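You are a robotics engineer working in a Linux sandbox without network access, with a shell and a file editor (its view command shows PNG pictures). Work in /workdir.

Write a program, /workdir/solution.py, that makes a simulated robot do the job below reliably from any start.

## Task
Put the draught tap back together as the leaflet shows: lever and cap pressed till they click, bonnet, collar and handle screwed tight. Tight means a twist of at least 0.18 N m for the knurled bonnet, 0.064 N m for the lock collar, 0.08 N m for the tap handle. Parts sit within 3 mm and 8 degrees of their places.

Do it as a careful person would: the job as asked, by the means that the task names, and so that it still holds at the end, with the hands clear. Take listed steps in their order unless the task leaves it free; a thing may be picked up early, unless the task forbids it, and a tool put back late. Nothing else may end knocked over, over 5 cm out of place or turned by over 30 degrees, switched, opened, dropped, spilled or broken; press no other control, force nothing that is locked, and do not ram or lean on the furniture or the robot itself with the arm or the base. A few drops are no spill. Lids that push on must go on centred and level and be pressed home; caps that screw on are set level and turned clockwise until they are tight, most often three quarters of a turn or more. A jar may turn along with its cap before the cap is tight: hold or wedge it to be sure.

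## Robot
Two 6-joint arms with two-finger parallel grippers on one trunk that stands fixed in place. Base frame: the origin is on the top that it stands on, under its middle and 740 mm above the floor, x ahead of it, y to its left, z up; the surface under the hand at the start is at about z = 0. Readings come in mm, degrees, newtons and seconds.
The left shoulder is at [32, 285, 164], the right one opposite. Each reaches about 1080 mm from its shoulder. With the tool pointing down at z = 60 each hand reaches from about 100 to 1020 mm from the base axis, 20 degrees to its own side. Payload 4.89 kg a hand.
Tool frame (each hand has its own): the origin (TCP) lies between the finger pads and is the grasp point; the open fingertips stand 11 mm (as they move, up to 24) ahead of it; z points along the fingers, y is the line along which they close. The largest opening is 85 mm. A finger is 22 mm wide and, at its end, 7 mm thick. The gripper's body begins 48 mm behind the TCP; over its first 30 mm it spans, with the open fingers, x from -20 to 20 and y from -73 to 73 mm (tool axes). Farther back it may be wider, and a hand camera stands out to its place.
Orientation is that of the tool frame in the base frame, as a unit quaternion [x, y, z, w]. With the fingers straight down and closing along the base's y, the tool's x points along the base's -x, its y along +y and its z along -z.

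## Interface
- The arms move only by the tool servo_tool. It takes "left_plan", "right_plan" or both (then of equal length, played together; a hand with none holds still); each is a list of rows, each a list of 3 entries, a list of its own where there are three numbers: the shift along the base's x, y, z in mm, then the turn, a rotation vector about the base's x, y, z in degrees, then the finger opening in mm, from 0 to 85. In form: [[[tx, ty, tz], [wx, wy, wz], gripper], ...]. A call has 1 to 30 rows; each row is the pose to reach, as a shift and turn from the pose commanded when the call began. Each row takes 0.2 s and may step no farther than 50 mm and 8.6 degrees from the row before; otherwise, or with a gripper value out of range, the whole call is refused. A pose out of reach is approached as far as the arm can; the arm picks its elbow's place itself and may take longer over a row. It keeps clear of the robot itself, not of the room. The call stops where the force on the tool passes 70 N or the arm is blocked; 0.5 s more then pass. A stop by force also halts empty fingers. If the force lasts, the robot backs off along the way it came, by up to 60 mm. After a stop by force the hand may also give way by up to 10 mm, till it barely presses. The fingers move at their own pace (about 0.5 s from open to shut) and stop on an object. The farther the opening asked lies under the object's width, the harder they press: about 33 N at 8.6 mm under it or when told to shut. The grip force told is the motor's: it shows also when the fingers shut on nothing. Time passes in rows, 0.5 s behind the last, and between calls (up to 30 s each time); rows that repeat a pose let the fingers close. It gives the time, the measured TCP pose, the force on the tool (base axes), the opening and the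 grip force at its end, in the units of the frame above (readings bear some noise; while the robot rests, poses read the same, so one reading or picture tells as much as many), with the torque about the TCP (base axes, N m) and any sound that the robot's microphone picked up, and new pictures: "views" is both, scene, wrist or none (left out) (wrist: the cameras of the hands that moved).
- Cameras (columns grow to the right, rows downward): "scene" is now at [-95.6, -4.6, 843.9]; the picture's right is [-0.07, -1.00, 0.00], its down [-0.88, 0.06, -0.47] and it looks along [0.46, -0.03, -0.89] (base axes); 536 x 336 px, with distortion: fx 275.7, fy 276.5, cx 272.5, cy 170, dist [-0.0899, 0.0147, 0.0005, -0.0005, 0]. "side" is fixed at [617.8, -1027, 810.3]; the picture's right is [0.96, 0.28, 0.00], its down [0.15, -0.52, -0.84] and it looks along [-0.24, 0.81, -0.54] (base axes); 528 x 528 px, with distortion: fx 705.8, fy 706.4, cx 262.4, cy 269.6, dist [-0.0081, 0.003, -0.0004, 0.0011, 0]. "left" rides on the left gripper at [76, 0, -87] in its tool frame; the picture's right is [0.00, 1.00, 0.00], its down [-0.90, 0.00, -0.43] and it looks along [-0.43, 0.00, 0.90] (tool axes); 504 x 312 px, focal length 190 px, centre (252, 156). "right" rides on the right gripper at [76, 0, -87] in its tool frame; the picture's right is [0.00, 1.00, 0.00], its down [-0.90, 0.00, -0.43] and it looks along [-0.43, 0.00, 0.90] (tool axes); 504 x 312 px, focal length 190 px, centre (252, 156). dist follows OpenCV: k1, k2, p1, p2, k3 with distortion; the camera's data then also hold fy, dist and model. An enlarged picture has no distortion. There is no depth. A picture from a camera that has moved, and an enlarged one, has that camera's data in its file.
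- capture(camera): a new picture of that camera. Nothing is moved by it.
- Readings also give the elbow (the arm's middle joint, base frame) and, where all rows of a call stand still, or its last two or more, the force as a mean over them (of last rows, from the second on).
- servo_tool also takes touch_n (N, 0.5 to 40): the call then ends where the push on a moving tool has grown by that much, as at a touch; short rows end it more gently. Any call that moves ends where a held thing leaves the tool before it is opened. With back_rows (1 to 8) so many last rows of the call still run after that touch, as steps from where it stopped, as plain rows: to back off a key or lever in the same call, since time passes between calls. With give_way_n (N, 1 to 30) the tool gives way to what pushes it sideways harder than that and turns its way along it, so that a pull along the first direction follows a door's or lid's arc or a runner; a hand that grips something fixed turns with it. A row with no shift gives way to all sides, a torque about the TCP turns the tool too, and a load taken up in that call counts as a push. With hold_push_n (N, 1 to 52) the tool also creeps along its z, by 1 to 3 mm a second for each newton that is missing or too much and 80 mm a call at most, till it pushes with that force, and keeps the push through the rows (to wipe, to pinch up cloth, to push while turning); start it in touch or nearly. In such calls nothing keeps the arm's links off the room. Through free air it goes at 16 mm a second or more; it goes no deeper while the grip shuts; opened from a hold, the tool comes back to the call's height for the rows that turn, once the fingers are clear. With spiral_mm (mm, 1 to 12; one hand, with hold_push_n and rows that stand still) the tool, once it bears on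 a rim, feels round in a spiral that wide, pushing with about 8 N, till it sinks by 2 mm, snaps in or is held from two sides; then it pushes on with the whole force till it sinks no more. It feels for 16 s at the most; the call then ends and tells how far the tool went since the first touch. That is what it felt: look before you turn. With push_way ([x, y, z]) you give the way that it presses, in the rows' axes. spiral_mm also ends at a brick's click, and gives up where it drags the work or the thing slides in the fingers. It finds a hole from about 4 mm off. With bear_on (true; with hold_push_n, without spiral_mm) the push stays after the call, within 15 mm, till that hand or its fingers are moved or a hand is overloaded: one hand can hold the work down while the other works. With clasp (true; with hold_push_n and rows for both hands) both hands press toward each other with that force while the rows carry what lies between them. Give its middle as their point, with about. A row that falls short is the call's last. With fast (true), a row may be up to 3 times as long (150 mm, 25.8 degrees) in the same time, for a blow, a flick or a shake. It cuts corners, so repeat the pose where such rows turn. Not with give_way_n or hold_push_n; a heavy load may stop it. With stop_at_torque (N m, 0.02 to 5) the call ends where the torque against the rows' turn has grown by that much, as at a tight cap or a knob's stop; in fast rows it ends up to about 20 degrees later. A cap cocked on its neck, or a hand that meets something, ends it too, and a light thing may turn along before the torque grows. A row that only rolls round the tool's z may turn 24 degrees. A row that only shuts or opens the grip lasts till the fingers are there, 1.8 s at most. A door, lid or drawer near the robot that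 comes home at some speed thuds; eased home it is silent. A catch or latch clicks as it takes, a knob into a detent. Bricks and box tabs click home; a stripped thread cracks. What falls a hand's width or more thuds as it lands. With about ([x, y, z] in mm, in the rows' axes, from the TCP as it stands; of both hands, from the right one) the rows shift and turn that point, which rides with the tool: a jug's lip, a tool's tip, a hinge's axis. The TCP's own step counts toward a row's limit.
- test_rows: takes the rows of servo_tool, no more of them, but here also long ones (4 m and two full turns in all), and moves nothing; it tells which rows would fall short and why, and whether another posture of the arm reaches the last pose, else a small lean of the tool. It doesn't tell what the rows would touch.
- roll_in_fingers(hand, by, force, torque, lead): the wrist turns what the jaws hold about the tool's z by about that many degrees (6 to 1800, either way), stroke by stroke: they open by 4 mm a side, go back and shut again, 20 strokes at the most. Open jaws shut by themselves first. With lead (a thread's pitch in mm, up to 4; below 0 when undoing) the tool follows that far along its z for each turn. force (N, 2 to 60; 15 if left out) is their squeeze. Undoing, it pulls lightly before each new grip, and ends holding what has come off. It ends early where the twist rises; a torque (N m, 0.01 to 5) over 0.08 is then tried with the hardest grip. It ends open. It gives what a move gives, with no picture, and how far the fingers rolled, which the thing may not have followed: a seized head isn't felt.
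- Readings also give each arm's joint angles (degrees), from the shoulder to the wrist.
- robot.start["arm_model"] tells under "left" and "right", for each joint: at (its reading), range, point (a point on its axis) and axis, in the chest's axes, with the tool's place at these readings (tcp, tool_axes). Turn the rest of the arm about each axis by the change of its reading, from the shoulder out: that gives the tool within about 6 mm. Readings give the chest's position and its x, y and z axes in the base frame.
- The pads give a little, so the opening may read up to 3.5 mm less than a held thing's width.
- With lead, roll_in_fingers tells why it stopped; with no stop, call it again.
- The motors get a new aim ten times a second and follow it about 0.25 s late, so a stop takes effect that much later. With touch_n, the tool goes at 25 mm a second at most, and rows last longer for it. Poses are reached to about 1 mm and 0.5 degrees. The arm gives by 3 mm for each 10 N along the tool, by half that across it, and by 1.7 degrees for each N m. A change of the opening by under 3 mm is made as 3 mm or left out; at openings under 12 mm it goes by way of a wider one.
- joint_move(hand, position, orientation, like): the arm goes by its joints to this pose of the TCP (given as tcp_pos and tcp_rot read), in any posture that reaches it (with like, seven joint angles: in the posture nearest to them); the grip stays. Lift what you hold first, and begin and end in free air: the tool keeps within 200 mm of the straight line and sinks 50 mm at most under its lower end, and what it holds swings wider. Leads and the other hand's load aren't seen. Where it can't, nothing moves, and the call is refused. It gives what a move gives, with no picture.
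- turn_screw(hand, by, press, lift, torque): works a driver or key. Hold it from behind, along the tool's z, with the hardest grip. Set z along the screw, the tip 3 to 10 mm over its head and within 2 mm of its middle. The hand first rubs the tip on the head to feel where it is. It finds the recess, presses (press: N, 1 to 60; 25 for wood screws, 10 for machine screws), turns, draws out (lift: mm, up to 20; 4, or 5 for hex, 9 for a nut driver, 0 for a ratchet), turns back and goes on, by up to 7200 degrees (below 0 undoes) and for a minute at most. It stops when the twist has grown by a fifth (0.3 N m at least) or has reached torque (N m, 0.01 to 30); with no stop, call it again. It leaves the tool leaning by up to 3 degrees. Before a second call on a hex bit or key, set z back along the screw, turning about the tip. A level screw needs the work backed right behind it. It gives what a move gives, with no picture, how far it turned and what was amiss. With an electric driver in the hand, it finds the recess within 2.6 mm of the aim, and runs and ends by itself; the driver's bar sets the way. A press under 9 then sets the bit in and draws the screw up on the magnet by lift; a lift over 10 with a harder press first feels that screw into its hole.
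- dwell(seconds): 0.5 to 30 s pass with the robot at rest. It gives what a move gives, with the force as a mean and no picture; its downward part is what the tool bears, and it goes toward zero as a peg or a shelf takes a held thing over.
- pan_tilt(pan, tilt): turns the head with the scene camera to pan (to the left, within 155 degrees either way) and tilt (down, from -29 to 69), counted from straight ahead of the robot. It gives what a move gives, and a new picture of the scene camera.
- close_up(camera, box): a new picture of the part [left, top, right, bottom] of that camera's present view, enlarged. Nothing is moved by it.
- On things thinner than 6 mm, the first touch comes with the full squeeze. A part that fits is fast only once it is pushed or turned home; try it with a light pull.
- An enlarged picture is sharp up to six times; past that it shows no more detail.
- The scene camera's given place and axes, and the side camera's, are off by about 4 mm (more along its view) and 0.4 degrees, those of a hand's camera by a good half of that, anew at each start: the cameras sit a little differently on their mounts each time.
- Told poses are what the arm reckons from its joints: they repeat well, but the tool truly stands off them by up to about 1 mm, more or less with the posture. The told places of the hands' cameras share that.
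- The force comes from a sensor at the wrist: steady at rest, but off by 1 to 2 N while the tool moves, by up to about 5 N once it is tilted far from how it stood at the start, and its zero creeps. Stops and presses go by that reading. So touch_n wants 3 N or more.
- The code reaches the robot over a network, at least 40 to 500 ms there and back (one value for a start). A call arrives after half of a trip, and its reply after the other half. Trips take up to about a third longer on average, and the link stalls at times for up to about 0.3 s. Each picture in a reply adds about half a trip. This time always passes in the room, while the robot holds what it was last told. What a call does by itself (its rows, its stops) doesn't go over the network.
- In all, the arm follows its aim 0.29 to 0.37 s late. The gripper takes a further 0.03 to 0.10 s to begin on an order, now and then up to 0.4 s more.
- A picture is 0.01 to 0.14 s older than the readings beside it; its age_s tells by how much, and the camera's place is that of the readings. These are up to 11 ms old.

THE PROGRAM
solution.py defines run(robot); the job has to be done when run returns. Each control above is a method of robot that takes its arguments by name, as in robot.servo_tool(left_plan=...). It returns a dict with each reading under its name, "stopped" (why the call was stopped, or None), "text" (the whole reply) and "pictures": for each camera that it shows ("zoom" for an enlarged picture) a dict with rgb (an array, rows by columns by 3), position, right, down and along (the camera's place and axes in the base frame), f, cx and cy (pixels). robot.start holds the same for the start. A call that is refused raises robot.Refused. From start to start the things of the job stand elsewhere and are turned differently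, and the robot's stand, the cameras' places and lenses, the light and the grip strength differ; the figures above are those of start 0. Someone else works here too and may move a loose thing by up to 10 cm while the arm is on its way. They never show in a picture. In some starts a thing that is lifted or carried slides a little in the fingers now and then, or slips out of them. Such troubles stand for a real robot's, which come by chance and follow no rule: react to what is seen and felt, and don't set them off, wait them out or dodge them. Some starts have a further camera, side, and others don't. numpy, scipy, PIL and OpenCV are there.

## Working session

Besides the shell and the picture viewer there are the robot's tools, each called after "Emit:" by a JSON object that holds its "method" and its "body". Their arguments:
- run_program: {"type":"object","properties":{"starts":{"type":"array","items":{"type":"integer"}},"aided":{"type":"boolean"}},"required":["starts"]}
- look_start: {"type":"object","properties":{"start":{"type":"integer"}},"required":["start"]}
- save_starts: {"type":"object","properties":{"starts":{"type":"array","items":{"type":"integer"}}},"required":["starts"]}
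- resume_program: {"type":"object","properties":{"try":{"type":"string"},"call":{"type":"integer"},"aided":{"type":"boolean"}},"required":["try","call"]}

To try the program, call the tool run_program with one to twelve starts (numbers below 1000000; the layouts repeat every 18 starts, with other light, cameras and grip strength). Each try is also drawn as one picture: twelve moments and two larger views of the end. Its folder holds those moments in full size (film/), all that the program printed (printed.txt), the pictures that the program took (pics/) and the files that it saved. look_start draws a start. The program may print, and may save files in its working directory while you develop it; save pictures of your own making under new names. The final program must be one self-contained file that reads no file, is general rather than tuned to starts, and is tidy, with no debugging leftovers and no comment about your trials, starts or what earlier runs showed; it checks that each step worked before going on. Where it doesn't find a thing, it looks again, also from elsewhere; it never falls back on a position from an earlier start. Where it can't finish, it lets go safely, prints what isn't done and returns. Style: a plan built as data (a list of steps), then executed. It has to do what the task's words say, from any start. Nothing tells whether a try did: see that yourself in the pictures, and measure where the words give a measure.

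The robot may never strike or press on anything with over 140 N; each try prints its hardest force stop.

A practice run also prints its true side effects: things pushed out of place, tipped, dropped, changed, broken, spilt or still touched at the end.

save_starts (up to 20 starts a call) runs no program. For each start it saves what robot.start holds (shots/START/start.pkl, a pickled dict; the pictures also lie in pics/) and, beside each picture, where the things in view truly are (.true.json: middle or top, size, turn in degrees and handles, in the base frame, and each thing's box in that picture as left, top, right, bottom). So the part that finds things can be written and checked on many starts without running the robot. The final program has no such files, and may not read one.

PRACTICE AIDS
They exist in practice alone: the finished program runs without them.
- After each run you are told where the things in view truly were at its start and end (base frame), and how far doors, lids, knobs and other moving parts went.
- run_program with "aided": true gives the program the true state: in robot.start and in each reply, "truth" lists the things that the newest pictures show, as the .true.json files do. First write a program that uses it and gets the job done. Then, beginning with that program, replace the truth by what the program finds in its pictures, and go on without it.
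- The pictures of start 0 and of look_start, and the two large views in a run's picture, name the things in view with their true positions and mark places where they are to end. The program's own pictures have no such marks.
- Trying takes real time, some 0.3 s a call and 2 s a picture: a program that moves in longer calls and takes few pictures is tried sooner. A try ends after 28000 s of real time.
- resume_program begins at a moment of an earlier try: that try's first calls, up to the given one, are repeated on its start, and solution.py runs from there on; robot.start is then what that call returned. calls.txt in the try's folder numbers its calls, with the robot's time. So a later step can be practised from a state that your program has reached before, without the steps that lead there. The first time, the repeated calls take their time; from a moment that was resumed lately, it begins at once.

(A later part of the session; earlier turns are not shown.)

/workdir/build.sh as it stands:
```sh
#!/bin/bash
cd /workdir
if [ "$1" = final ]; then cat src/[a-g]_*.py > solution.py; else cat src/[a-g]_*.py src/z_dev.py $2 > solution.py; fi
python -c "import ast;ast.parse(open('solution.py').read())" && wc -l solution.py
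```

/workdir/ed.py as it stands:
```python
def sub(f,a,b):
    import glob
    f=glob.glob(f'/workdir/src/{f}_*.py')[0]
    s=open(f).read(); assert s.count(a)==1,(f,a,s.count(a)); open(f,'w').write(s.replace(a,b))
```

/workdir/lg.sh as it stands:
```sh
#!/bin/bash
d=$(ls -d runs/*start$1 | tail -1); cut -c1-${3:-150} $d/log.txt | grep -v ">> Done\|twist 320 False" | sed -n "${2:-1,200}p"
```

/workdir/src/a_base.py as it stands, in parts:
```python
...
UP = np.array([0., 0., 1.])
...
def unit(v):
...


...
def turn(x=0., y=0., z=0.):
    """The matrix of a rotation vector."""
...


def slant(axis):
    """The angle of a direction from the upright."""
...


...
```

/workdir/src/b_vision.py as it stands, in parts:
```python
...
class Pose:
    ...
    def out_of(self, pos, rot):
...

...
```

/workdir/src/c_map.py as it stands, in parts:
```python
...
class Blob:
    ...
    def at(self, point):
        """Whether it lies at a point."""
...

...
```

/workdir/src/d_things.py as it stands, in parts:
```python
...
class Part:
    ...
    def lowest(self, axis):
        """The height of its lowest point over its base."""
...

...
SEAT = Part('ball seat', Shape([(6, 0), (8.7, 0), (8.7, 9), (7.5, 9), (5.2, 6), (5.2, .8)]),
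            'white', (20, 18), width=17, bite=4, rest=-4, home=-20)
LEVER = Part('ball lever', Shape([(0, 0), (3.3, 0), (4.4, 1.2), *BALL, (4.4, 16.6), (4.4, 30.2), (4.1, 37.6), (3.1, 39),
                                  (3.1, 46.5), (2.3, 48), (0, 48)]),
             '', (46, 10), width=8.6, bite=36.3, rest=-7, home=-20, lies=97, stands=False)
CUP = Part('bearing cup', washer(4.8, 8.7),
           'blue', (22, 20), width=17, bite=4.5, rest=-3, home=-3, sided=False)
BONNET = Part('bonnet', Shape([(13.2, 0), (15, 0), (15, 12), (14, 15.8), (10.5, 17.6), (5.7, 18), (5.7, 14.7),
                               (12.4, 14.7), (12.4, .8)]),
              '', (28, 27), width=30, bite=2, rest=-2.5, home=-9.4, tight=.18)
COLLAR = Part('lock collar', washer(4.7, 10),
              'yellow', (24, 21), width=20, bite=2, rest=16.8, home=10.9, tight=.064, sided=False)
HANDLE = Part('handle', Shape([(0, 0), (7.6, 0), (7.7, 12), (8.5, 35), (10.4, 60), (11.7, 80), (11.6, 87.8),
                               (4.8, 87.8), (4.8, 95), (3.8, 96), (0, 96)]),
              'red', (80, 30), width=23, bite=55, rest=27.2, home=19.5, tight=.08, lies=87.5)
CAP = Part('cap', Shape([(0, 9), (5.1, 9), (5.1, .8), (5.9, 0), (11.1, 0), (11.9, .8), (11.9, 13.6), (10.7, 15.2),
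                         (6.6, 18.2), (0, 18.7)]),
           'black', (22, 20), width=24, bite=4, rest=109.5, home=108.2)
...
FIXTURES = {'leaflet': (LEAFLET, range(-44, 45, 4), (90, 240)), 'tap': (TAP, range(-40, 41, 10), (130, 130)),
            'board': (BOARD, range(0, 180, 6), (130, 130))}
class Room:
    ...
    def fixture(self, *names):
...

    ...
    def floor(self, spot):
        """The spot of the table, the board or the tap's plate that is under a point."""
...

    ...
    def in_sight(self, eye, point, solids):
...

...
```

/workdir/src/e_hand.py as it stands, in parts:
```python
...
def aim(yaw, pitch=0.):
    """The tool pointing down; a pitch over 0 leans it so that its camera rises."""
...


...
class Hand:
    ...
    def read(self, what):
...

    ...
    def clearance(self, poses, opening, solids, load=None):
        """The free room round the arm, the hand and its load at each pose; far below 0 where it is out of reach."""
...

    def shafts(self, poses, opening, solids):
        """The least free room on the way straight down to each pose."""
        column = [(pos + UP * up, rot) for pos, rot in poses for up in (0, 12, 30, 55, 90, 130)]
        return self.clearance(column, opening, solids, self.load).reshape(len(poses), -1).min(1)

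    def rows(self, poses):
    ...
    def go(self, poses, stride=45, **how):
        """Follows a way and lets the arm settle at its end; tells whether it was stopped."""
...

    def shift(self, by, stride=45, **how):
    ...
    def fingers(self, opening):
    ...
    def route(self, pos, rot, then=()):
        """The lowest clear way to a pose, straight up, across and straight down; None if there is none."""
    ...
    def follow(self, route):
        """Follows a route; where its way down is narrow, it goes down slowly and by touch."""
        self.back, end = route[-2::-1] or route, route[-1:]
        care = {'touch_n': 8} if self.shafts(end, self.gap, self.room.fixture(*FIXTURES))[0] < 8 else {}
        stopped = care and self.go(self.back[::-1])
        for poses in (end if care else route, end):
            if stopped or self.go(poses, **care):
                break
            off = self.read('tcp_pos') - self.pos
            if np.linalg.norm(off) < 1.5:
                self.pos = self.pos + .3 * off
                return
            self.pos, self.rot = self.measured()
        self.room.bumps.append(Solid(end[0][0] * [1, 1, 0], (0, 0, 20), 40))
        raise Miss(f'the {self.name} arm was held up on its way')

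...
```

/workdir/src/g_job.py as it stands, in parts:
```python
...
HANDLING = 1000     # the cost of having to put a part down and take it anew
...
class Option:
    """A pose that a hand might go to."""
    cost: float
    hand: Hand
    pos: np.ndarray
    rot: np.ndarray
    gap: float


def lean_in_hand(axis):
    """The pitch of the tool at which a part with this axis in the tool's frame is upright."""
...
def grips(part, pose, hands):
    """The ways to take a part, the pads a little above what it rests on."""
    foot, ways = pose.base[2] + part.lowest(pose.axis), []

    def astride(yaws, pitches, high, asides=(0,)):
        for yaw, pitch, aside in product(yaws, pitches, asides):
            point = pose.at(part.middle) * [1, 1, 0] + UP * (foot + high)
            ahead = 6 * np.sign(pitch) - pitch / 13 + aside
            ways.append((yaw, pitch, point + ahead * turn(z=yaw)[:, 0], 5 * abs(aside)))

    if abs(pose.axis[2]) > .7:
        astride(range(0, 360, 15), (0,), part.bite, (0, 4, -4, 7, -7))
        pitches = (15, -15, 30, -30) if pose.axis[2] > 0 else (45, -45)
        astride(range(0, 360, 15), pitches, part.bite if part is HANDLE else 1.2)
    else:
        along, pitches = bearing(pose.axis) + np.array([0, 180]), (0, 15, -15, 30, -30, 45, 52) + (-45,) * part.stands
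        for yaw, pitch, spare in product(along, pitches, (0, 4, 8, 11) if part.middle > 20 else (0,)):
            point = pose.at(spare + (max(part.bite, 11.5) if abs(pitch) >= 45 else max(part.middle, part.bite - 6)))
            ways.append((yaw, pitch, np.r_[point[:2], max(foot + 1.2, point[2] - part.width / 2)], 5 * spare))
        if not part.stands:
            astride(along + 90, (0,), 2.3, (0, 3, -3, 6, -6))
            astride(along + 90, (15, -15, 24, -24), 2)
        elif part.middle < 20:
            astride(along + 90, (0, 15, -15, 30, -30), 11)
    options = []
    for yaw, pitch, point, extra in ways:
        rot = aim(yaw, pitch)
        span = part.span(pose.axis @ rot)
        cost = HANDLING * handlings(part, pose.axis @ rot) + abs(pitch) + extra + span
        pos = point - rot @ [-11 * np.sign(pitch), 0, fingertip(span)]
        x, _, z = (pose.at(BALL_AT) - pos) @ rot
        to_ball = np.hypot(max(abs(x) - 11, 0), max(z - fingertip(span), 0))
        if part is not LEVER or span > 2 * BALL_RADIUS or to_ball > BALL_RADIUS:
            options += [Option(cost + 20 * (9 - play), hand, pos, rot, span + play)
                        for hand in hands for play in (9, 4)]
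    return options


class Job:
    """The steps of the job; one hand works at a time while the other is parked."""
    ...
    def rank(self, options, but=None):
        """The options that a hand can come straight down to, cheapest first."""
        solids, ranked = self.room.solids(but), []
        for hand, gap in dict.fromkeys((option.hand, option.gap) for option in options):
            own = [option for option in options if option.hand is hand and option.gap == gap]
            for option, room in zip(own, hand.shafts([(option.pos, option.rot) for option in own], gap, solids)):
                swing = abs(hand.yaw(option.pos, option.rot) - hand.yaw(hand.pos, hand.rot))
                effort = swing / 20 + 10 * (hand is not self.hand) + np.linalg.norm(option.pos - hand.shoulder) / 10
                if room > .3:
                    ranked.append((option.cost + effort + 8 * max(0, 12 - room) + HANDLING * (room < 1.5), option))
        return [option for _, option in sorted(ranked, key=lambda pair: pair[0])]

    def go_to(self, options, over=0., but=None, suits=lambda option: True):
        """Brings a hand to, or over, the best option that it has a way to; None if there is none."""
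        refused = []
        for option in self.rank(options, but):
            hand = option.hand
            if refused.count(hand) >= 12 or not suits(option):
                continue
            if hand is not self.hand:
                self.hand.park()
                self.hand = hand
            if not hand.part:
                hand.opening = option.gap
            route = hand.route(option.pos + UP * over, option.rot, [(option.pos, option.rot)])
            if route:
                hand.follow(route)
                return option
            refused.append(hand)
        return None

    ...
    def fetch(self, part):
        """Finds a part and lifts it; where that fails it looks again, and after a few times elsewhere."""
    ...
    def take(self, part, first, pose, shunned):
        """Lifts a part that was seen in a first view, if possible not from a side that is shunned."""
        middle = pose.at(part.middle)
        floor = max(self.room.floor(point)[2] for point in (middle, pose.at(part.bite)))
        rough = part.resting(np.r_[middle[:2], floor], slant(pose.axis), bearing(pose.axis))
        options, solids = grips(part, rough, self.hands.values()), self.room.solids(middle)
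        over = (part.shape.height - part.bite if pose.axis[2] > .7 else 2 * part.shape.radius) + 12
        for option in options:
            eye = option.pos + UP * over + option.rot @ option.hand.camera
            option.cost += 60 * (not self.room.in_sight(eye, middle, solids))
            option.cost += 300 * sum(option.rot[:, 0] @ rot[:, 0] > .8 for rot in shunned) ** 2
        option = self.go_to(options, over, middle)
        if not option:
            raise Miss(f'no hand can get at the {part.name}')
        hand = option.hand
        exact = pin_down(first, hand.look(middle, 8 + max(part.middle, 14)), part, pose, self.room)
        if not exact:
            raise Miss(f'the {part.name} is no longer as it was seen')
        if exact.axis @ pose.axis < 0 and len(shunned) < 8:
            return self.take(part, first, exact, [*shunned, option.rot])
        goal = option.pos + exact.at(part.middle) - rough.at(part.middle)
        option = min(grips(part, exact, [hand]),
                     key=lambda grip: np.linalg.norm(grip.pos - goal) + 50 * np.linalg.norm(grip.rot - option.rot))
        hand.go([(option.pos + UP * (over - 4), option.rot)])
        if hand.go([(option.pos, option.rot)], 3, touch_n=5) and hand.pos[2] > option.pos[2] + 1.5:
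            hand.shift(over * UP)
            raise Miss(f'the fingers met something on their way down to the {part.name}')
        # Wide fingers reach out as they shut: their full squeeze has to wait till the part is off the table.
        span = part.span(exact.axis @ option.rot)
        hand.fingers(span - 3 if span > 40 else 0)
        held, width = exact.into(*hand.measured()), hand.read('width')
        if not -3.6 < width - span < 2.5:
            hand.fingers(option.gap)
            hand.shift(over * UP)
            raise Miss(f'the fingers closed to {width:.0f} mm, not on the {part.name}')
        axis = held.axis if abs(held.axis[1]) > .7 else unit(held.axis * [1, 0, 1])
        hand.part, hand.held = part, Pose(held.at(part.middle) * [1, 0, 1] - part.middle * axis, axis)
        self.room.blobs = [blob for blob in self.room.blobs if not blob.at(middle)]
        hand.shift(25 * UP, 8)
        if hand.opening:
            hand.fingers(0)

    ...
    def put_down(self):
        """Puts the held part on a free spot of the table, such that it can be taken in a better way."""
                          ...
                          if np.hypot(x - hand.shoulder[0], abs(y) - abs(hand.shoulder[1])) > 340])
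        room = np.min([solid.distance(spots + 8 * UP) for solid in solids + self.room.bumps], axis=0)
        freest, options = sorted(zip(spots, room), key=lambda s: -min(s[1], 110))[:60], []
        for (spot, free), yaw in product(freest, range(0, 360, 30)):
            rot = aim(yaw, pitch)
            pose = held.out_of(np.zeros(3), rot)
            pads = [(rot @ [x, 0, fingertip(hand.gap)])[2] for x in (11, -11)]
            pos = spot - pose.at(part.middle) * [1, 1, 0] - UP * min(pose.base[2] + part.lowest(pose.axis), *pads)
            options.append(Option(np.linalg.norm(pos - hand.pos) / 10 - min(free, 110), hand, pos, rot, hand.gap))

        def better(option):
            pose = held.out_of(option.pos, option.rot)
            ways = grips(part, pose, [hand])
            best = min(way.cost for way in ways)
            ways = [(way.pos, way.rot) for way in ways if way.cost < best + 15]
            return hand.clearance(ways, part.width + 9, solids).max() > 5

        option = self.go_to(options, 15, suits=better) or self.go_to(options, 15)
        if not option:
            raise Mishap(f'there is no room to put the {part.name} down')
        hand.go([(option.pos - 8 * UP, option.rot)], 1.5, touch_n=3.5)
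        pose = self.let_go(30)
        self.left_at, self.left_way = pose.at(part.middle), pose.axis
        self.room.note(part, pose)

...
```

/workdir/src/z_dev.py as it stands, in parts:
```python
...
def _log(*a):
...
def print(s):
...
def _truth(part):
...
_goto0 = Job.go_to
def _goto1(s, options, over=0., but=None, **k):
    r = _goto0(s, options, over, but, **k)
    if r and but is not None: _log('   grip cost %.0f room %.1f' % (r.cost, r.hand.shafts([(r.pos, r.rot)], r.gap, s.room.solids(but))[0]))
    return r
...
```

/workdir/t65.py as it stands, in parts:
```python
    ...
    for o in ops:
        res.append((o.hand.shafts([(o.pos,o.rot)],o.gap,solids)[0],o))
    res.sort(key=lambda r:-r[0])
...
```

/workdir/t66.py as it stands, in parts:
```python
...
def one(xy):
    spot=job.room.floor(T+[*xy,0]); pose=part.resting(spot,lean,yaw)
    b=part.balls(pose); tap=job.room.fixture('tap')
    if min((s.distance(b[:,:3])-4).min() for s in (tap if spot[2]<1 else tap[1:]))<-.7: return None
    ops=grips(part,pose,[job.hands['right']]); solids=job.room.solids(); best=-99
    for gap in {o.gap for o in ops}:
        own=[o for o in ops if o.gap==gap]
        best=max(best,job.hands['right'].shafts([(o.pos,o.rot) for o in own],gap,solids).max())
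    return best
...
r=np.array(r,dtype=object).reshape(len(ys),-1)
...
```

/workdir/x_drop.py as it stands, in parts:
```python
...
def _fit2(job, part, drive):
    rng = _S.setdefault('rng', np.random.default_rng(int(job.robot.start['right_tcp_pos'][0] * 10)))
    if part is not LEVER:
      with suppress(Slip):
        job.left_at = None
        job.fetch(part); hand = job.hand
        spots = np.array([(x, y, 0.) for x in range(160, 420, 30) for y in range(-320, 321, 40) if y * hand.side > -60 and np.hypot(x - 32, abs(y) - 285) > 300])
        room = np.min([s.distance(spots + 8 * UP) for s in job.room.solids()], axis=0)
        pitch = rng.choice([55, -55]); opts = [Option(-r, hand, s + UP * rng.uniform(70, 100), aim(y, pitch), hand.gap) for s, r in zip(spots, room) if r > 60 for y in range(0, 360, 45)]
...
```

```bash
cd /workdir && python - <<'EOF'
from ed import sub
sub('g', '''    """A pose that a hand might go to."""
    cost: float
    hand: Hand
    pos: np.ndarray
    rot: np.ndarray
    gap: float
''', '''    """A pose that a hand might go to; it comes straight down to pos + short, and from there straight on."""
    cost: float
    hand: Hand
    pos: np.ndarray
    rot: np.ndarray
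    gap: float
    short: np.ndarray = 0.
''')
sub('g', '''    """The ways to take a part, the pads a little above what it rests on."""
    foot, ways = pose.base[2] + part.lowest(pose.axis), []

    def astride(yaws, pitches, high, asides=(0,)):
        for yaw, pitch, aside in product(yaws, pitches, asides):
            point = pose.at(part.middle) * [1, 1, 0] + UP * (foot + high)
            ahead = 6 * np.sign(pitch) - pitch / 13 + aside
            ways.append((yaw, pitch, point + ahead * turn(z=yaw)[:, 0], 5 * abs(aside)))
''', '''    """The ways to take a part, the pads a little above what it rests on; slanting fingers can reach under things."""
    foot, ways = pose.base[2] + part.lowest(pose.axis), []
    over = (part.shape.height - part.bite if pose.axis[2] > .7 else 2 * part.shape.radius) + 12

    def astride(yaws, pitches, high, asides=(0,), extra=0):
        for yaw, pitch, aside in product(yaws, pitches, asides):
            point = pose.at(part.middle) * [1, 1, 0] + UP * (foot + high)
            ahead = 6 * np.sign(pitch) - pitch / 13 + aside
            ways.append((yaw, pitch, point + ahead * turn(z=yaw)[:, 0], extra + 5 * abs(aside)))
''')
sub('g', '''        pitches = (15, -15, 30, -30) if pose.axis[2] > 0 else (45, -45)
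''', '''        pitches = (45, -45) + (15, -15, 30, -30) * bool(pose.axis[2] > 0)
''')
sub('g', '''            astride(along + 90, (15, -15, 24, -24), 2)
        elif part.middle < 20:
            astride(along + 90, (0, 15, -15, 30, -30), 11)
''', '''            astride(along + 90, (15, -15, 24, -24), 2)
            astride(along + 90, (40, -40), 1.2, extra=HANDLING)
        elif part.middle < 20:
            astride(along + 90, (0, 15, -15, 30, -30, 45, -45), 11)
''')
sub('g', '''            options += [Option(cost + 20 * (9 - play), hand, pos, rot, span + play)
                        for hand in hands for play in (9, 4)]
''', '''            entries = [(UP * over, 0)] + [(-65 * rot[:, 2], HANDLING)] * (abs(pitch) > 20 and part is not HANDLE)
            options += [Option(cost + more + 20 * (9 - play), hand, pos, rot, span + play, short)
                        for hand, play, (short, more) in product(hands, (9, 4), entries)]
''')
sub('g', '''        """The options that a hand can come straight down to, cheapest first."""''', '''        """The options that a hand has room for, cheapest first."""''')
sub('g', '''            for option, room in zip(own, hand.shafts([(option.pos, option.rot) for option in own], gap, solids)):
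''', '''            for option, room in zip(own, hand.shafts([(o.pos, o.rot, o.short) for o in own], gap, solids)):
''')
sub('e', '''    def shafts(self, poses, opening, solids):
        """The least free room on the way straight down to each pose."""
        column = [(pos + UP * up, rot) for pos, rot in poses for up in (0, 12, 30, 55, 90, 130)]
        return self.clearance(column, opening, solids, self.load).reshape(len(poses), -1).min(1)
''', '''    def shafts(self, goals, opening, solids):
        """For each goal (pos, rot, short), the least free room on the way down to pos + short and on to pos."""
        marks = (0, 0), (.35, 0), (.7, 0), (1, 0), (1, 15), (1, 38), (1, 70), (1, 110)
        poses = [(pos + share * short + UP * up, rot) for pos, rot, short in goals for share, up in marks]
        return self.clearance(poses, opening, solids, self.load).reshape(len(goals), -1).min(1)
''')
sub('e', "self.shafts(end, self.gap, self.room.fixture(*FIXTURES))[0] < 8", "self.shafts([(*route[-1], 0)], self.gap, self.room.fixture(*FIXTURES))[0] < 8")
sub('g', '''    def go_to(self, options, over=0., but=None, suits=lambda option: True):
        """Brings a hand to, or over, the best option that it has a way to; None if there is none."""''', '''    def go_to(self, options, but=None, suits=lambda option: True):
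        """Brings a hand to, or just short of, the best option that it has a way to; None if there is none."""''')
sub('g', "hand.route(option.pos + UP * over, option.rot,", "hand.route(option.pos + option.short, option.rot,")
sub('g', '''        over = (part.shape.height - part.bite if pose.axis[2] > .7 else 2 * part.shape.radius) + 12
        for option in options:
            eye = option.pos + UP * over + option.rot @ option.hand.camera
''', '''        for option in options:
            eye = option.pos + option.short + option.rot @ option.hand.camera
''')
sub('g', "option = self.go_to(options, over, middle)", "option = self.go_to(options, middle)")
sub('g', "        hand = option.hand\n        exact = pin_down", "        hand, short = option.hand, option.short\n        exact = pin_down")
sub('g', '''        hand.go([(option.pos + UP * (over - 4), option.rot)])
        if hand.go([(option.pos, option.rot)], 3, touch_n=5) and hand.pos[2] > option.pos[2] + 1.5:
            hand.shift(over * UP)
''', '''        hand.go([(option.pos + short - 4 * unit(short), option.rot)])
        if hand.go([(option.pos, option.rot)], 3, touch_n=5) and hand.pos[2] > option.pos[2] + 1.5:
            hand.go([(option.pos + short, option.rot)])
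''')
sub('g', '''            hand.fingers(option.gap)
            hand.shift(over * UP)
''', '''            hand.fingers(option.gap)
            hand.shift(short)
''')
sub('g', "        hand.shift(25 * UP, 8)\n        if hand.opening:", "        hand.shift(short, 8)\n        if hand.opening:")
sub('g', '''            options.append(Option(np.linalg.norm(pos - hand.pos) / 10 - min(free, 110), hand, pos, rot, hand.gap))
''', '''            cost = np.linalg.norm(pos - hand.pos) / 10 - min(free, 110)
            options.append(Option(cost, hand, pos, rot, hand.gap, 15 * UP))
''')
sub('g', "self.go_to(options, 15, suits=better) or self.go_to(options, 15)", "self.go_to(options, suits=better) or self.go_to(options)")
EOF
python - <<'EOF'
import re
s=open('/workdir/src/z_dev.py').read()
s=s.replace("def _goto1(s, options, over=0., but=None, **k):\n    r = _goto0(s, options, over, but, **k)","def _goto1(s, options, but=None, **k):\n    r = _goto0(s, options, but, **k)").replace("r.hand.shafts([(r.pos, r.rot)], r.gap","r.hand.shafts([(r.pos, r.rot, r.short)], r.gap")
open('/workdir/src/z_dev.py','w').write(s)
s=open('/workdir/t66.py').read().replace("[(o.pos,o.rot) for o in own]","[(o.pos,o.rot,o.short) for o in own]")
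open('/workdir/t66.py','w').write(s)
EOF
cd /workdir; time python t66.py "ball seat" 0 0; python t66.py bonnet 0 0; python t66.py "ball lever" 97 0;  python t66.py "ball lever" 97 90
```

```text
ball seat 0.0 0.0 x from -70 to 116 step 6
  0 ...... ....+#######   #.. ......
  6 .....+ .......+####   #.. ......
 12 .....+ .........###   #+. ......
 18 .....# .........###   #+. ......
 24 .....+ .........###   +.. ......
 30 .....+ .........+##   ... ......
 36 .....+ ............  .... ......
 42 .....+ .................. ......
 48 ...... .................. ......
 54 ......                    ......
 60 .......                  .......
 66 ................................
 72 ................................
 78 ................................
 84 ................................
 90 ................................
bonnet 0.0 0.0 x from -70 to 116 step 6
  0 .....  ...+#######     ..  .....
  6 .....  .......####     ..  .....
 12 .....  ........###     +.  .....
 18 .....  ........###     ..  .....
 24 .....  ........###     ..  .....
 30 .....  ........###     ..  .....
 36 .....  ...........     ..  .....
 42 .....  ............   ...  .....
 48 .....  ..................  .....
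 54 .....                      .....
 60 .....                      .....
 66 .......                  .......
 72 ................................
 78 ................................
 84 ................................
 90 ................................
ball lever 97.0 0.0 x from -70 to 116 step 6
  0 ...    +########             ...
  6 ...    ++#######             ...
 12 ...    +++######             ...
 18 ...    ++++#####             ...
 24 ...    ..++++###             ...
 30 ...    ...+++###             ...
 36 ...    ......+##+........    ...
 42 ...    .......+#+........    ...
 48 ...    ..................    ...
 54 ...                          ...
 60 ....                        ....
 66 ................................
 72 ................................
 78 ................................
 84 ................................
 90 ................................
ball lever 97.0 90.0 x from -70 to 116 step 6
  0 .....# .........###   #+. ......
  6 .....# .........###   #+. ......
 12 .....# ..........##   #+. ......
 18 .....# ..........+#   #.. ......
 24 ....+# ............   ... ......
 30 ....+# ............   ... ......
 36 ....+# ............   ... +.....
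 42 .....+ ............   ... ......
 48 .....+ ............   ... ......
 54 ......                    ......
 60 ......                    ......
 66 ......                    ......
 72 ......                    ......
 78 ................................
 84 ................................
 90 ................................
real	1m27.600s
user	2m32.064s
sys	0m3.266s
```

```bash
cd /workdir && python - <<'EOF'
from ed import sub
sub('g', '''        """A hand camera's picture, from nearly straight above, of what is within half of a point."""
        solids, options = self.room.solids(point), []
        for hand, yaw, rise in product(hands or self.hands.values(), range(0, 360, 20), (0, 45, 90, 150)):
            height, rot = np.clip(3.2 * half, 170, 380) + rise, aim(yaw)
            eye = point + UP * height + rot[:, 0] * max(.08 * height, half - .22 * height)
            hidden = not self.room.in_sight(eye, point, solids)
            options.append(Option(rise / 3 + 100 * hidden, hand, eye - rot @ hand.camera, rot, 30))
''', '''        """A hand camera's picture of what is within half of a point: from above, or aslant if it is hidden there."""
        solids, options = self.room.solids(point), []
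        ways = [(.08, 30, 0)] + [(.6, 70, 150)] * (half < 60)
        for yaw, rise, (slope, gap, cost) in product(range(0, 360, 20), (0, 45, 90, 150), ways):
            height, rot = np.clip(3.2 * half, 170, 380) + rise, aim(yaw)
            eye = point + UP * height + rot[:, 0] * max(slope * height, half - .22 * height)
            cost += rise / 3 + 300 * (not self.room.in_sight(eye, point, solids))
            options += [Option(cost, hand, eye - rot @ hand.camera, rot, gap) for hand in hands or self.hands.values()]
''')
sub('g', '''        plates = [self.room.fixture(name)[0].middle for name in ('board', 'tap') if name in self.room.places]
        tried = []
''', '''        plates = [(self.room.fixture(name)[0].middle, 62) for name in ('board', 'tap') if name in self.room.places]
        plates, tried = [*plates, (tap, 35)], []
''')
sub('g', "yield plates.pop(0), 62", "yield plates.pop(0)")
EOF
cat > x_under.py <<'EOF'


# dev test: the robot first leaves each part in an awkward spot by the tap, then has to find and fit it
_fit = Job.fit
_U = {SEAT.name: [(-4, 8), (6, -14), (-12, 0), (-40, 24)], LEVER.name: [(0, 0), (4, 12), (-2, -10), (-6, 24)], CUP.name: [(8, 16), (-10, -6), (0, 6), (-39, -12)],
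      BONNET.name: [(2, -12), (-8, 4), (10, 20), (-46, 26)], COLLAR.name: [(-10, -4), (10, 18), (4, -10), (65, 36)], CAP.name: [(6, 14), (-8, 2), (0, -8), (-43, -20)]}
def _fit2(job, part, drive):
    k = _S.setdefault('k', int(job.robot.start['right_tcp_pos'][0] * 10) % 4)
    if part is not HANDLE:
      with suppress(Slip):
        job.left_at = None
        tap = job.room.places['tap'][0]; spot = job.room.floor(tap + [*_U[part.name][k], 0])
        g0 = globals()['grips']
        def g1(part, pose, hands):
            ops = g0(part, pose, hands)
            return [o for o in ops if abs(slant(-o.rot[:, 2]) - 45) < 1 and o.rot[2, 0] < 0 and abs((pose.axis @ o.rot)[1]) < .7] or ops if part.stands else [o for o in ops if abs(slant(-o.rot[:, 2]) - 45) < 1] or ops
        globals()['grips'] = g1
        try: job.fetch(part)
        finally: globals()['grips'] = g0
        hand = job.hand; held = hand.held; lean = lean_in_hand(held.axis)
        pitch = next(p for p in [(lean + s + 180) % 360 - 180 for s in (0, part.lies, -part.lies)[not part.stands:]] if abs(p) < 62)
        opts = []
        for yaw in range(0, 360, 15):
            rot = aim(yaw, pitch); pose = held.out_of(np.zeros(3), rot)
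            pos = spot - pose.at(part.middle) * [1, 1, 0] - UP * (pose.base[2] + part.lowest(pose.axis) - 3)
            opts.append(Option(0, hand, pos, rot, hand.gap + 5, -65 * rot[:, 2]))
        o = job.go_to(opts)
        if o:
            hand.go([(o.pos, o.rot)], 4); hand.shift(-6 * UP, 1, touch_n=3.5); gap = hand.gap; hand.part = hand.held = None; hand.fingers(gap + 6); hand.shift(o.short, 8)
            job.robot.capture(camera=hand.name)
            _log('planted', part.name, _U[part.name][k], _truth(part)); _b.print('planted', part.name, _U[part.name][k])
        else:
            _b.print('cannot plant', part.name); job.put_down()
    _fit(job, part, drive)
Job.fit = _fit2
EOF
./build.sh dev x_under.py; sed -i 's/\[(o.pos,o.rot)\],o.gap/[(o.pos,o.rot,o.short)],o.gap/' t65.py; python t65.py | cut -c1-150
```

```text
1617 solution.py
runs/063_start256 {'leaflet': (array([523.,  36.,   0.]), np.int64(10)), 'tap': (array([325.,  20.,   0.]), np.int64(2)), 'board': (array([ 417., -162
left 1062 [420.  -18.3  25.9] yaw -15 z [-0.68  0.18 -0.71] 26 {'tap': [0.3, 22.9, 31.1, 31.1, 31.1], 'leaflet': [2.5]} 0.3
right 1062 [420.  -18.3  25.9] yaw -15 z [-0.68  0.18 -0.71] 26 {'tap': [0.3, 22.9, 31.1, 31.1, 31.1], 'leaflet': [2.5]} 0.3
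left 1162 [420.  -18.3  25.9] yaw -15 z [-0.68  0.18 -0.71] 21 {'tap': [0.1, 22.0, 30.9, 30.9, 30.9], 'leaflet': [2.5]} 0.1
right 1162 [420.  -18.3  25.9] yaw -15 z [-0.68  0.18 -0.71] 21 {'tap': [0.1, 22.0, 30.9, 30.9, 30.9], 'leaflet': [2.5]} 0.1
left 1047 [414.9 -15.3  27.5] yaw 0 z [-0.5   0.   -0.87] 26 {'tap': [-0.4, 15.7, 25.0, 37.7, 37.7], 'leaflet': [37.7]} -0.4
left 152 [415.5 -13.5  28. ] yaw 15 z [ 0.  0. -1.] 21 {'tap': [-0.7, 1.0, 9.5, 40.0, 16.3], 'leaflet': [44.2]} -0.7
right 152 [415.5 -13.5  28. ] yaw 15 z [ 0.  0. -1.] 21 {'tap': [-0.7, 1.0, 9.5, 40.0, 16.3], 'leaflet': [44.2]} -0.7
left 52 [415.5 -13.5  28. ] yaw 15 z [ 0.  0. -1.] 26 {'tap': [-1.3, 1.0, 9.5, 40.0, 16.3], 'leaflet': [44.6]} -1.3
right 52 [415.5 -13.5  28. ] yaw 15 z [ 0.  0. -1.] 26 {'tap': [-1.3, 1.0, 9.5, 40.0, 16.3], 'leaflet': [44.6]} -1.3
runs/061_start238 {'leaflet': (array([523.,  34.,   0.]), np.int64(10)), 'tap': (array([325.,  20.,   0.]), np.int64(0)), 'board': (array([ 417., -162
left 1047 [414.9 -15.3  27.5] yaw 0 z [-0.5   0.   -0.87] 26 {'tap': [1.0, 16.4, 25.2, 37.7, 37.7], 'leaflet': [37.7]} 1.0
left 2047 [414.9 -15.3  27.5] yaw 0 z [-0.5   0.   -0.87] 26 {'tap': [1.0, 16.4, 25.2, 37.7, 37.7], 'leaflet': [37.7]} 1.0
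right 1047 [414.9 -15.3  27.5] yaw 0 z [-0.5   0.   -0.87] 26 {'tap': [1.0, 16.4, 25.2, 37.7, 37.7], 'leaflet': [37.7]} 1.0
right 2047 [414.9 -15.3  27.5] yaw 0 z [-0.5   0.   -0.87] 26 {'tap': [1.0, 16.4, 25.2, 37.7, 37.7], 'leaflet': [37.7]} 1.0
left 1047 [414.9 -15.3  27.5] yaw -180 z [-0.5   0.   -0.87] 26 {'tap': [1.0, 16.4, 25.2, 37.7, 37.7], 'leaflet': [7.9]} 1.0
left 152 [415.5 -13.5  28. ] yaw 15 z [ 0.  0. -1.] 21 {'tap': [0.1, 0.5, 9.1, 40.7, 16.3], 'leaflet': [44.2]} 0.1
right 152 [415.5 -13.5  28. ] yaw 15 z [ 0.  0. -1.] 21 {'tap': [0.1, 0.5, 9.1, 40.7, 16.3], 'leaflet': [44.2]} 0.1
left 52 [415.5 -13.5  28. ] yaw 15 z [ 0.  0. -1.] 26 {'tap': [-0.6, 0.5, 9.1, 40.7, 16.3], 'leaflet': [44.6]} -0.6
right 52 [415.5 -13.5  28. ] yaw 15 z [ 0.  0. -1.] 26 {'tap': [-0.6, 0.5, 9.1, 40.7, 16.3], 'leaflet': [44.6]} -0.6
```

Emit:
{"method": "run_program", "body": {"starts": [256,241,244,248], "aided": true}}

```text
start 256: the program ran to its end; ended at 351 s after 211 calls; force stops 0; side effects: none; picture: runs/064_start256/film.png
truly, at the start (base frame, mm): ball seat middle [409.0, -15.0, 5.0], turned 137.0 degrees; bearing cup middle [451.0, -60.0, 5.0], turned 111.0 degrees; ball lever middle [419.0, 155.0, 6.0], turned 123.0 degrees; knurled bonnet middle [131.0, 135.0, 9.0], turned 56.0 degrees; lock collar middle [318.0, 186.0, 5.0], turned 80.0 degrees; tap handle middle [409.0, -197.0, 58.0], turned -100.0 degrees; handle cap middle [223.0, 62.0, 10.0], turned -129.0 degrees; tap leaflet middle [609.0, 48.0, 133.0], turned -80.0 degrees; drying board middle [415.0, -163.0, 14.0], turned -100.0 degrees
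truly, at the end (base frame, mm): ball seat middle [409.0, -15.0, 5.0], turned 137.0 degrees; bearing cup middle [451.0, -60.0, 5.0], turned 111.0 degrees; ball lever middle [419.0, 155.0, 6.0], turned 123.0 degrees; knurled bonnet middle [131.0, 135.0, 9.0], turned 56.0 degrees; lock collar middle [318.0, 186.0, 5.0], turned 80.0 degrees; tap handle middle [409.0, -197.0, 58.0], turned -100.0 degrees; handle cap middle [223.0, 62.0, 10.0], turned -129.0 degrees
ball seat: no hand can get at the ball seat; looking again
ball seat: no hand can get at the ball seat; looking again
ball seat: no hand can get at the ball seat; looking again
ball seat: no hand can get at the ball seat; looking again
ball seat: no hand can get at the ball seat; looking again
ball seat: no hand can get at the ball seat; looking again
ball seat: no hand can get at the ball seat; looking again
ball seat: no hand can get at the ball seat; looking again
Stopped: the ball seat cannot be found within reach. Not done: drop in the ball seat; press in the ball lever;

start 241: the program ran to its end; ended at 214 s after 129 calls; force stops 0; side effects: none; picture: runs/064_start241/film.png
truly, at the start (base frame, mm): ball seat middle [390.0, 223.0, 5.0], turned 80.0 degrees; bearing cup middle [435.0, -30.0, 5.0], turned 120.0 degrees; ball lever middle [175.0, -119.0, 6.0], turned -102.0 degrees; knurled bonnet middle [188.0, 50.0, 9.0], turned 158.0 degrees; lock collar middle [482.0, -15.0, 5.0], turned 84.0 degrees; tap handle middle [417.0, -209.0, 58.0], turned -87.0 degrees; handle cap middle [304.0, -186.0, 10.0], turned 33.0 degrees; tap leaflet middle [637.0, 20.0, 133.0], turned -98.0 degrees; drying board middle [415.0, -174.0, 14.0], turned -87.0 degrees
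truly, at the end (base frame, mm): ball seat middle [325.0, 21.0, 104.0], turned -15.0 degrees; bearing cup middle [435.0, -30.0, 5.0], turned 120.0 degrees; ball lever middle [175.0, -119.0, 6.0], turned -102.0 degrees; knurled bonnet middle [188.0, 50.0, 9.0], turned 158.0 degrees; lock collar middle [482.0, -15.0, 5.0], turned 84.0 degrees; tap handle middle [417.0, -209.0, 58.0], turned -87.0 degrees; handle cap middle [304.0, -186.0, 10.0], turned 33.0 degrees
planted ball seat (6, -14)
Stopped: can't multiply sequence by non-int of type 'numpy.bool'. Not done: press in the ball lever; put on th

start 244: the program ran to its end; ended at 302 s after 175 calls; force stops 0; side effects: none; picture: runs/064_start244/film.png
truly, at the start (base frame, mm): ball seat middle [185.0, 97.0, 5.0], turned 29.0 degrees; bearing cup middle [236.0, 2.0, 5.0], turned 174.0 degrees; ball lever middle [357.0, 8.0, 6.0], turned -51.0 degrees; knurled bonnet middle [76.0, 230.0, 9.0], turned 130.0 degrees; lock collar middle [216.0, 315.0, 5.0], turned 55.0 degrees; tap handle middle [357.0, -122.0, 58.0], turned -85.0 degrees; handle cap middle [255.0, -214.0, 10.0], turned -61.0 degrees; tap leaflet middle [541.0, 234.0, 133.0], turned -106.0 degrees; drying board middle [354.0, -87.0, 14.0], turned -85.0 degrees
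truly, at the end (base frame, mm): ball seat middle [275.0, 120.0, 104.0], turned -65.0 degrees; bearing cup middle [236.0, 2.0, 5.0], turned 174.0 degrees; ball lever middle [357.0, 8.0, 6.0], turned -51.0 degrees; knurled bonnet middle [76.0, 230.0, 9.0], turned 130.0 degrees; lock collar middle [216.0, 315.0, 5.0], turned 55.0 degrees; tap handle middle [357.0, -122.0, 58.0], turned -85.0 degrees; handle cap middle [255.0, -214.0, 10.0], turned -61.0 degrees; tap leaflet middle [541.0, 234.0, 133.0], turned -106.0 degrees
ball seat: the ball seat is no longer as it was seen; looking again
planted ball seat (-12, 0)
ball seat: the fingers closed to 0 mm, not on the ball seat; looking again
Stopped: can't multiply sequence by non-int of type 'numpy.bool'. Not done: press in the ball lever; put on th

start 248: the program ran to its end; ended at 238 s after 136 calls; force stops 0; side effects: none; picture: runs/064_start248/film.png
truly, at the start (base frame, mm): ball seat middle [439.0, 30.0, 5.0], turned 138.0 degrees; bearing cup middle [354.0, -133.0, 5.0], turned 27.0 degrees; ball lever middle [344.0, -251.0, 16.0], turned -58.0 degrees; knurled bonnet middle [237.0, 2.0, 9.0], turned -139.0 degrees; lock collar middle [445.0, 91.0, 5.0], turned -139.0 degrees; tap handle middle [317.0, -282.0, 58.0], turned -100.0 degrees; handle cap middle [309.0, -133.0, 10.0], turned -163.0 degrees; tap leaflet middle [585.0, -9.0, 133.0], turned -92.0 degrees; drying board middle [323.0, -247.0, 14.0], turned -100.0 degrees
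truly, at the end (base frame, mm): ball seat middle [325.0, -30.0, 104.0], turned 65.0 degrees; bearing cup middle [354.0, -133.0, 5.0], turned 27.0 degrees; ball lever middle [344.0, -251.0, 16.0], turned -58.0 degrees; knurled bonnet middle [237.0, 2.0, 9.0], turned -139.0 degrees; lock collar middle [445.0, 91.0, 5.0], turned -139.0 degrees; tap handle middle [317.0, -282.0, 58.0], turned -100.0 degrees; handle cap middle [309.0, -133.0, 10.0], turned -163.0 degrees; drying board middle [323.0, -247.0, 14.0], turned -100.0 degrees
planted ball seat (-4, 8)
Stopped: can't multiply sequence by non-int of type 'numpy.bool'. Not done: press in the ball lever; put on th
```

```bash
cd /workdir && python - <<'EOF'
from ed import sub
sub('g', "[(-65 * rot[:, 2], HANDLING)] * (abs(pitch) > 20 and part is not HANDLE)", "[(-65 * rot[:, 2], HANDLING)] * int(abs(pitch) > 20 and part is not HANDLE)")
sub('g', '''        pitches = (45, -45) + (15, -15, 30, -30) * bool(pose.axis[2] > 0)
        astride(range(0, 360, 15), pitches, part.bite if part is HANDLE else 1.2)
''', '''        pitches = (15, -15, 30, -30, 45, -45) if pose.axis[2] > 0 else (45, -45)
        for raised in (0, 2.3):
            astride(range(0, 360, 15), pitches, raised + (part.bite if part is HANDLE else 1.2), extra=30 * raised)
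''')
sub('g', '''                if room > .3:
                    ranked.append((option.cost + effort + 8 * max(0, 12 - room) + HANDLING * (room < 1.5), option))
''', '''                squeeze = 8 * max(0, 12 - room) + HANDLING * (2.5 - room) * (room < 1.5)
                if room > -1:
                    ranked.append((option.cost + effort + squeeze, option))
''')
EOF
./build.sh dev x_under.py; time python t65.py | cut -c1-150 | sed -n '2,4p;12,13p'; ./lg.sh 244 9,40 170; ./lg.sh 241 8,30 150; ./lg.sh 248 8,30 150
```

```text
1619 solution.py
left 1116 [414.9 -15.3  29.8] yaw 0 z [-0.5   0.   -0.87] 26 {'tap': [1.5, 15.7, 24.9, 40.0, 40.0], 'leaflet': [40.0]} 1.5
left 2116 [414.9 -15.3  29.8] yaw 0 z [-0.5   0.   -0.87] 26 {'tap': [1.5, 15.7, 24.9, 40.0, 40.0], 'leaflet': [40.0]} 1.5
right 1116 [414.9 -15.3  29.8] yaw 0 z [-0.5   0.   -0.87] 26 {'tap': [1.5, 15.7, 24.9, 40.0, 40.0], 'leaflet': [40.0]} 1.5
left 1131 [420.  -18.3  28.2] yaw -15 z [-0.68  0.18 -0.71] 26 {'tap': [2.7, 23.6, 32.1, 33.4, 33.4], 'leaflet': [3.6]} 2.7
right 1131 [420.  -18.3  28.2] yaw -15 z [-0.68  0.18 -0.71] 26 {'tap': [2.7, 23.6, 32.1, 33.4, 33.4], 'leaflet': [3.6]} 2.7
[70 t109] pick_out ball seat [357.8 -85.9   9.8] 62 None
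[73 t113] scan [184.48  97.03   9.  ] 6
[76 t117] pick_out ball seat [207.69  44.97  -0.2 ] 28 mid [207.56  44.59   5.92] slant 0.2 yaw -52 score 0.76
[79 t125]    grip cost 1062 room 11.7
[80 t125] pin_down mid [207.7   44.91   4.16] slant 0.0 yaw 156 score 0.66
[84 t131] took left yaw -30 lean -45 [10.19  0.   26.86] F [-0.6 -0.3  0.3] Tz 0.00 w 17.2 gf 42.9
[89 t145]   push 3.5 True h -111.50  F [-1.  -1.  -0.4] Tz -0.06 w 17.2 gf 42.8
[92 t149] planted ball seat (-12, 0) (array([263., 119.,  13.]), 0, 152.0)
[96 t157] pick_out ball seat [ 76.31 224.14  -0.2 ] 28 None
[102 t169] pick_out ball seat [357.8 -85.9   9.8] 62 None
[107 t180] scan [ 76.31 224.14   9.  ] 7
[110 t185] pick_out ball seat [299.3 120.1   7.8] 62 mid [253.09 163.78  17.02] slant 76.8 yaw -179 score 0.50
[113 t195]    grip cost 2024 room 11.6
[114 t195] pin_down mid [250.91 166.26   7.9 ] slant 90.0 yaw -179 score 0.47
[119 t203] >> ball seat: the fingers closed to 0 mm, not on the ball seat; looking again
[122 t207] pick_out ball seat [253.09 163.78   7.8 ] 28 None
[125 t210] pick_out ball seat [253.09 163.78   7.8 ] 28 None
[128 t214] scan [253.09 163.78  17.02] 8
[131 t216] scan [385.8 120.1   0. ] 9
[134 t222] pick_out ball seat [275.8 120.1   7.8] 35 mid [263.58 120.29  11.83] slant 0.9 yaw 85 score 0.61
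[137 t232]    grip cost 2062 room 2.8
[138 t232] pin_down mid [264.01 120.46  12.04] slant 0.0 yaw -75 score 0.68
[143 t243] took left yaw 90 lean -45 [ 9.89  0.   26.96] F [-1.4 -0.8 -1.4] Tz -0.11 w 17.2 gf 43.1
[150 t261] put down [146.  -69.2  56.1]
[156 t274] pick_out ball seat [139.92 -79.72  -0.2 ] 28 mid [141.12 -79.32   6.36] slant 0.5 yaw 82 score 0.75
[158 t278]    grip cost 17 room 32.4
[159 t278] pin_down mid [140.99 -79.5    4.9 ] slant 0.0 yaw 95 score 0.69
[163 t284] took right yaw -75 lean 0 [ 0.1 -0.  28. ] F [-0.1 -0.9  0.3] Tz -0.02 w 16.7 gf 43.0
[166 t287] in_fingers shift [ 0.    0.   -0.04] lean 0.0 score 0.46
[166 t287]    true-est [-0.12 -1.07  0.44] tilt 0
[167 t290]   push 4 False h -1.86  F [-0.2 -0.5  0.7] Tz 0.00 w 16.7 gf 42.9
[168 t292]   push 3.5 True h -3.66  F [ 0.1 -0.2  0.5] Tz 0.01 w 16.7 gf 43.1
[73 t118]   push 3.5 True h -110.63  F [1.1 0.5 2.3] Tz 0.15 w 16.8 gf 42.2
[76 t122] planted ball seat (6, -14) (array([331.,   6.,  13.]), 0, 31.0)
[83 t135] pick_out ball seat [ 419.03 -175.78    9.9 ] 62 None
[86 t139] pick_out ball seat [348.53  20.22   7.9 ] 62 mid [302.83 -22.38  17.27] slant 75.9 yaw -180 score 0.49
[89 t144] scan [435.03  20.22   0.  ] 7
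[93 t152] pick_out ball seat [325.03  20.22   7.9 ] 35 mid [331.16   7.02  12.03] slant 1.2 yaw -126 score 0.54
[95 t157]    grip cost 2062 room 2.9
[96 t157] pin_down mid [331.13   7.03  11.8 ] slant 0.0 yaw -104 score 0.58
[101 t169] took right yaw 75 lean -45 [ 9.94  0.   26.65] F [-0.8  0.  -0.6] Tz -0.10 w 16.8 gf 41.8
[106 t179] put down [210.  -46.   55.1]
[110 t185] pick_out ball seat [220.12 -40.01  -0.1 ] 28 mid [218.4  -40.7    6.29] slant 0.7 yaw 96 score 0.75
[112 t189]    grip cost 17 room 20.9
[113 t189] pin_down mid [218.54 -40.74   4.92] slant 0.0 yaw 101 score 0.70
[117 t195] took right yaw -75 lean 0 [-0.01  0.   27.98] F [-0.3  0.2 -1.1] Tz 0.00 w 17.1 gf 41.4
[120 t198] in_fingers shift [ 0.   -0.   -0.49] lean 0.0 score 0.49
[120 t198]    true-est [ 0.23 -0.11  0.61] tilt 0
[121 t201]   push 4 False h -1.09  F [-0.3  0.1  0.1] Tz -0.01 w 17.1 gf 42.3
[122 t203]   push 3.5 True h -3.29  F [-0.3 -0.2  0.6] Tz 0.00 w 17.1 gf 41.8
[122 t203] set on -3.29 (rest -4.0) off [-0.1  0.7] F [-0.3 -0.2  0.6] Tz 0.00 w 17.1 gf 41.8
[127 t208] on_tap seat -20 (array([325.,  21., 104.]), 0, -15.0)
[127 t208] >> Stopped: can't multiply sequence by non-int of type 'numpy.bool'. Not done: press in the ball lever; put on the bearing cup; screw on th
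[129 t214] real 162 s, cpu 16 s
[72 t123]   push 3.5 True h -110.98  F [-0.6  1.4 -0.4] Tz 0.03 w 17.3 gf 32.1
[75 t128] planted ball seat (-4, 8) (array([321., -22.,  13.]), 0, 108.0)
[82 t142] pick_out ball seat [ 324.82 -250.26    9.3 ] 62 None
[85 t146] pick_out ball seat [348.32 -30.26   7.3 ] 62 mid [395.94 -72.84  16.03] slant 91.1 yaw 179 score 0.46
[88 t151] scan [434.82 -30.26   0.  ] 6
[91 t154] pick_out ball seat [445.92  89.15  -0.7 ] 28 None
[97 t167] scan [445.92  89.15   9.  ] 6
[100 t172] pick_out ball seat [324.82 -30.26   7.3 ] 35 mid [320.63 -23.02  11.79] slant 1.2 yaw 113 score 0.58
[102 t177]    grip cost 2062 room 2.3
[103 t177] pin_down mid [320.6  -23.09  11.88] slant 0.0 yaw 107 score 0.59
[108 t189] took left yaw -75 lean -45 [ 9.7  0.  26. ] F [-0.9  1.5 -0.6] Tz 0.02 w 17.3 gf 32.3
[113 t199] put down [305.6 170.1  55.2]
[116 t204] pick_out ball seat [299.83 160.07  -0.7 ] 28 mid [299.66 160.71   5.33] slant 0.8 yaw 4 score 0.77
[118 t208]    grip cost 17 room 43.9
[119 t208] pin_down mid [299.32 161.17   4.4 ] slant 0.0 yaw 7 score 0.63
[123 t214] took left yaw -180 lean 0 [-0.44 -0.   28.  ] F [ 0.3 -0.7 -0.4] Tz -0.01 w 17.3 gf 31.9
[126 t218] in_fingers shift [-0.   -0.    0.27] lean 0.0 score 0.56
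[126 t218]    true-est [ 0.98 -0.5  -0.06] tilt 0
[127 t221]   push 4 False h -1.16  F [-0.2 -0.7  0.3] Tz 0.00 w 17.3 gf 32.2
[128 t223]   push 3.5 True h -3.96  F [-0.2 -0.1  1. ] Tz 0.01 w 17.3 gf 32.2
[128 t223] set on -3.96 (rest -4.0) off [0.19 0.11] F [-0.2 -0.1  1. ] Tz 0.01 w 17.3 gf 32.2
[133 t229] on_tap seat -20 (array([325., -30., 104.]), 0, 65.0)
[133 t229] >> Stopped: can't multiply sequence by non-int of type 'numpy.bool'. Not done: press in the ball lever; put on the bearing cup; screw on th
real	0m15.914s
user	0m15.558s
sys	0m0.419s
```

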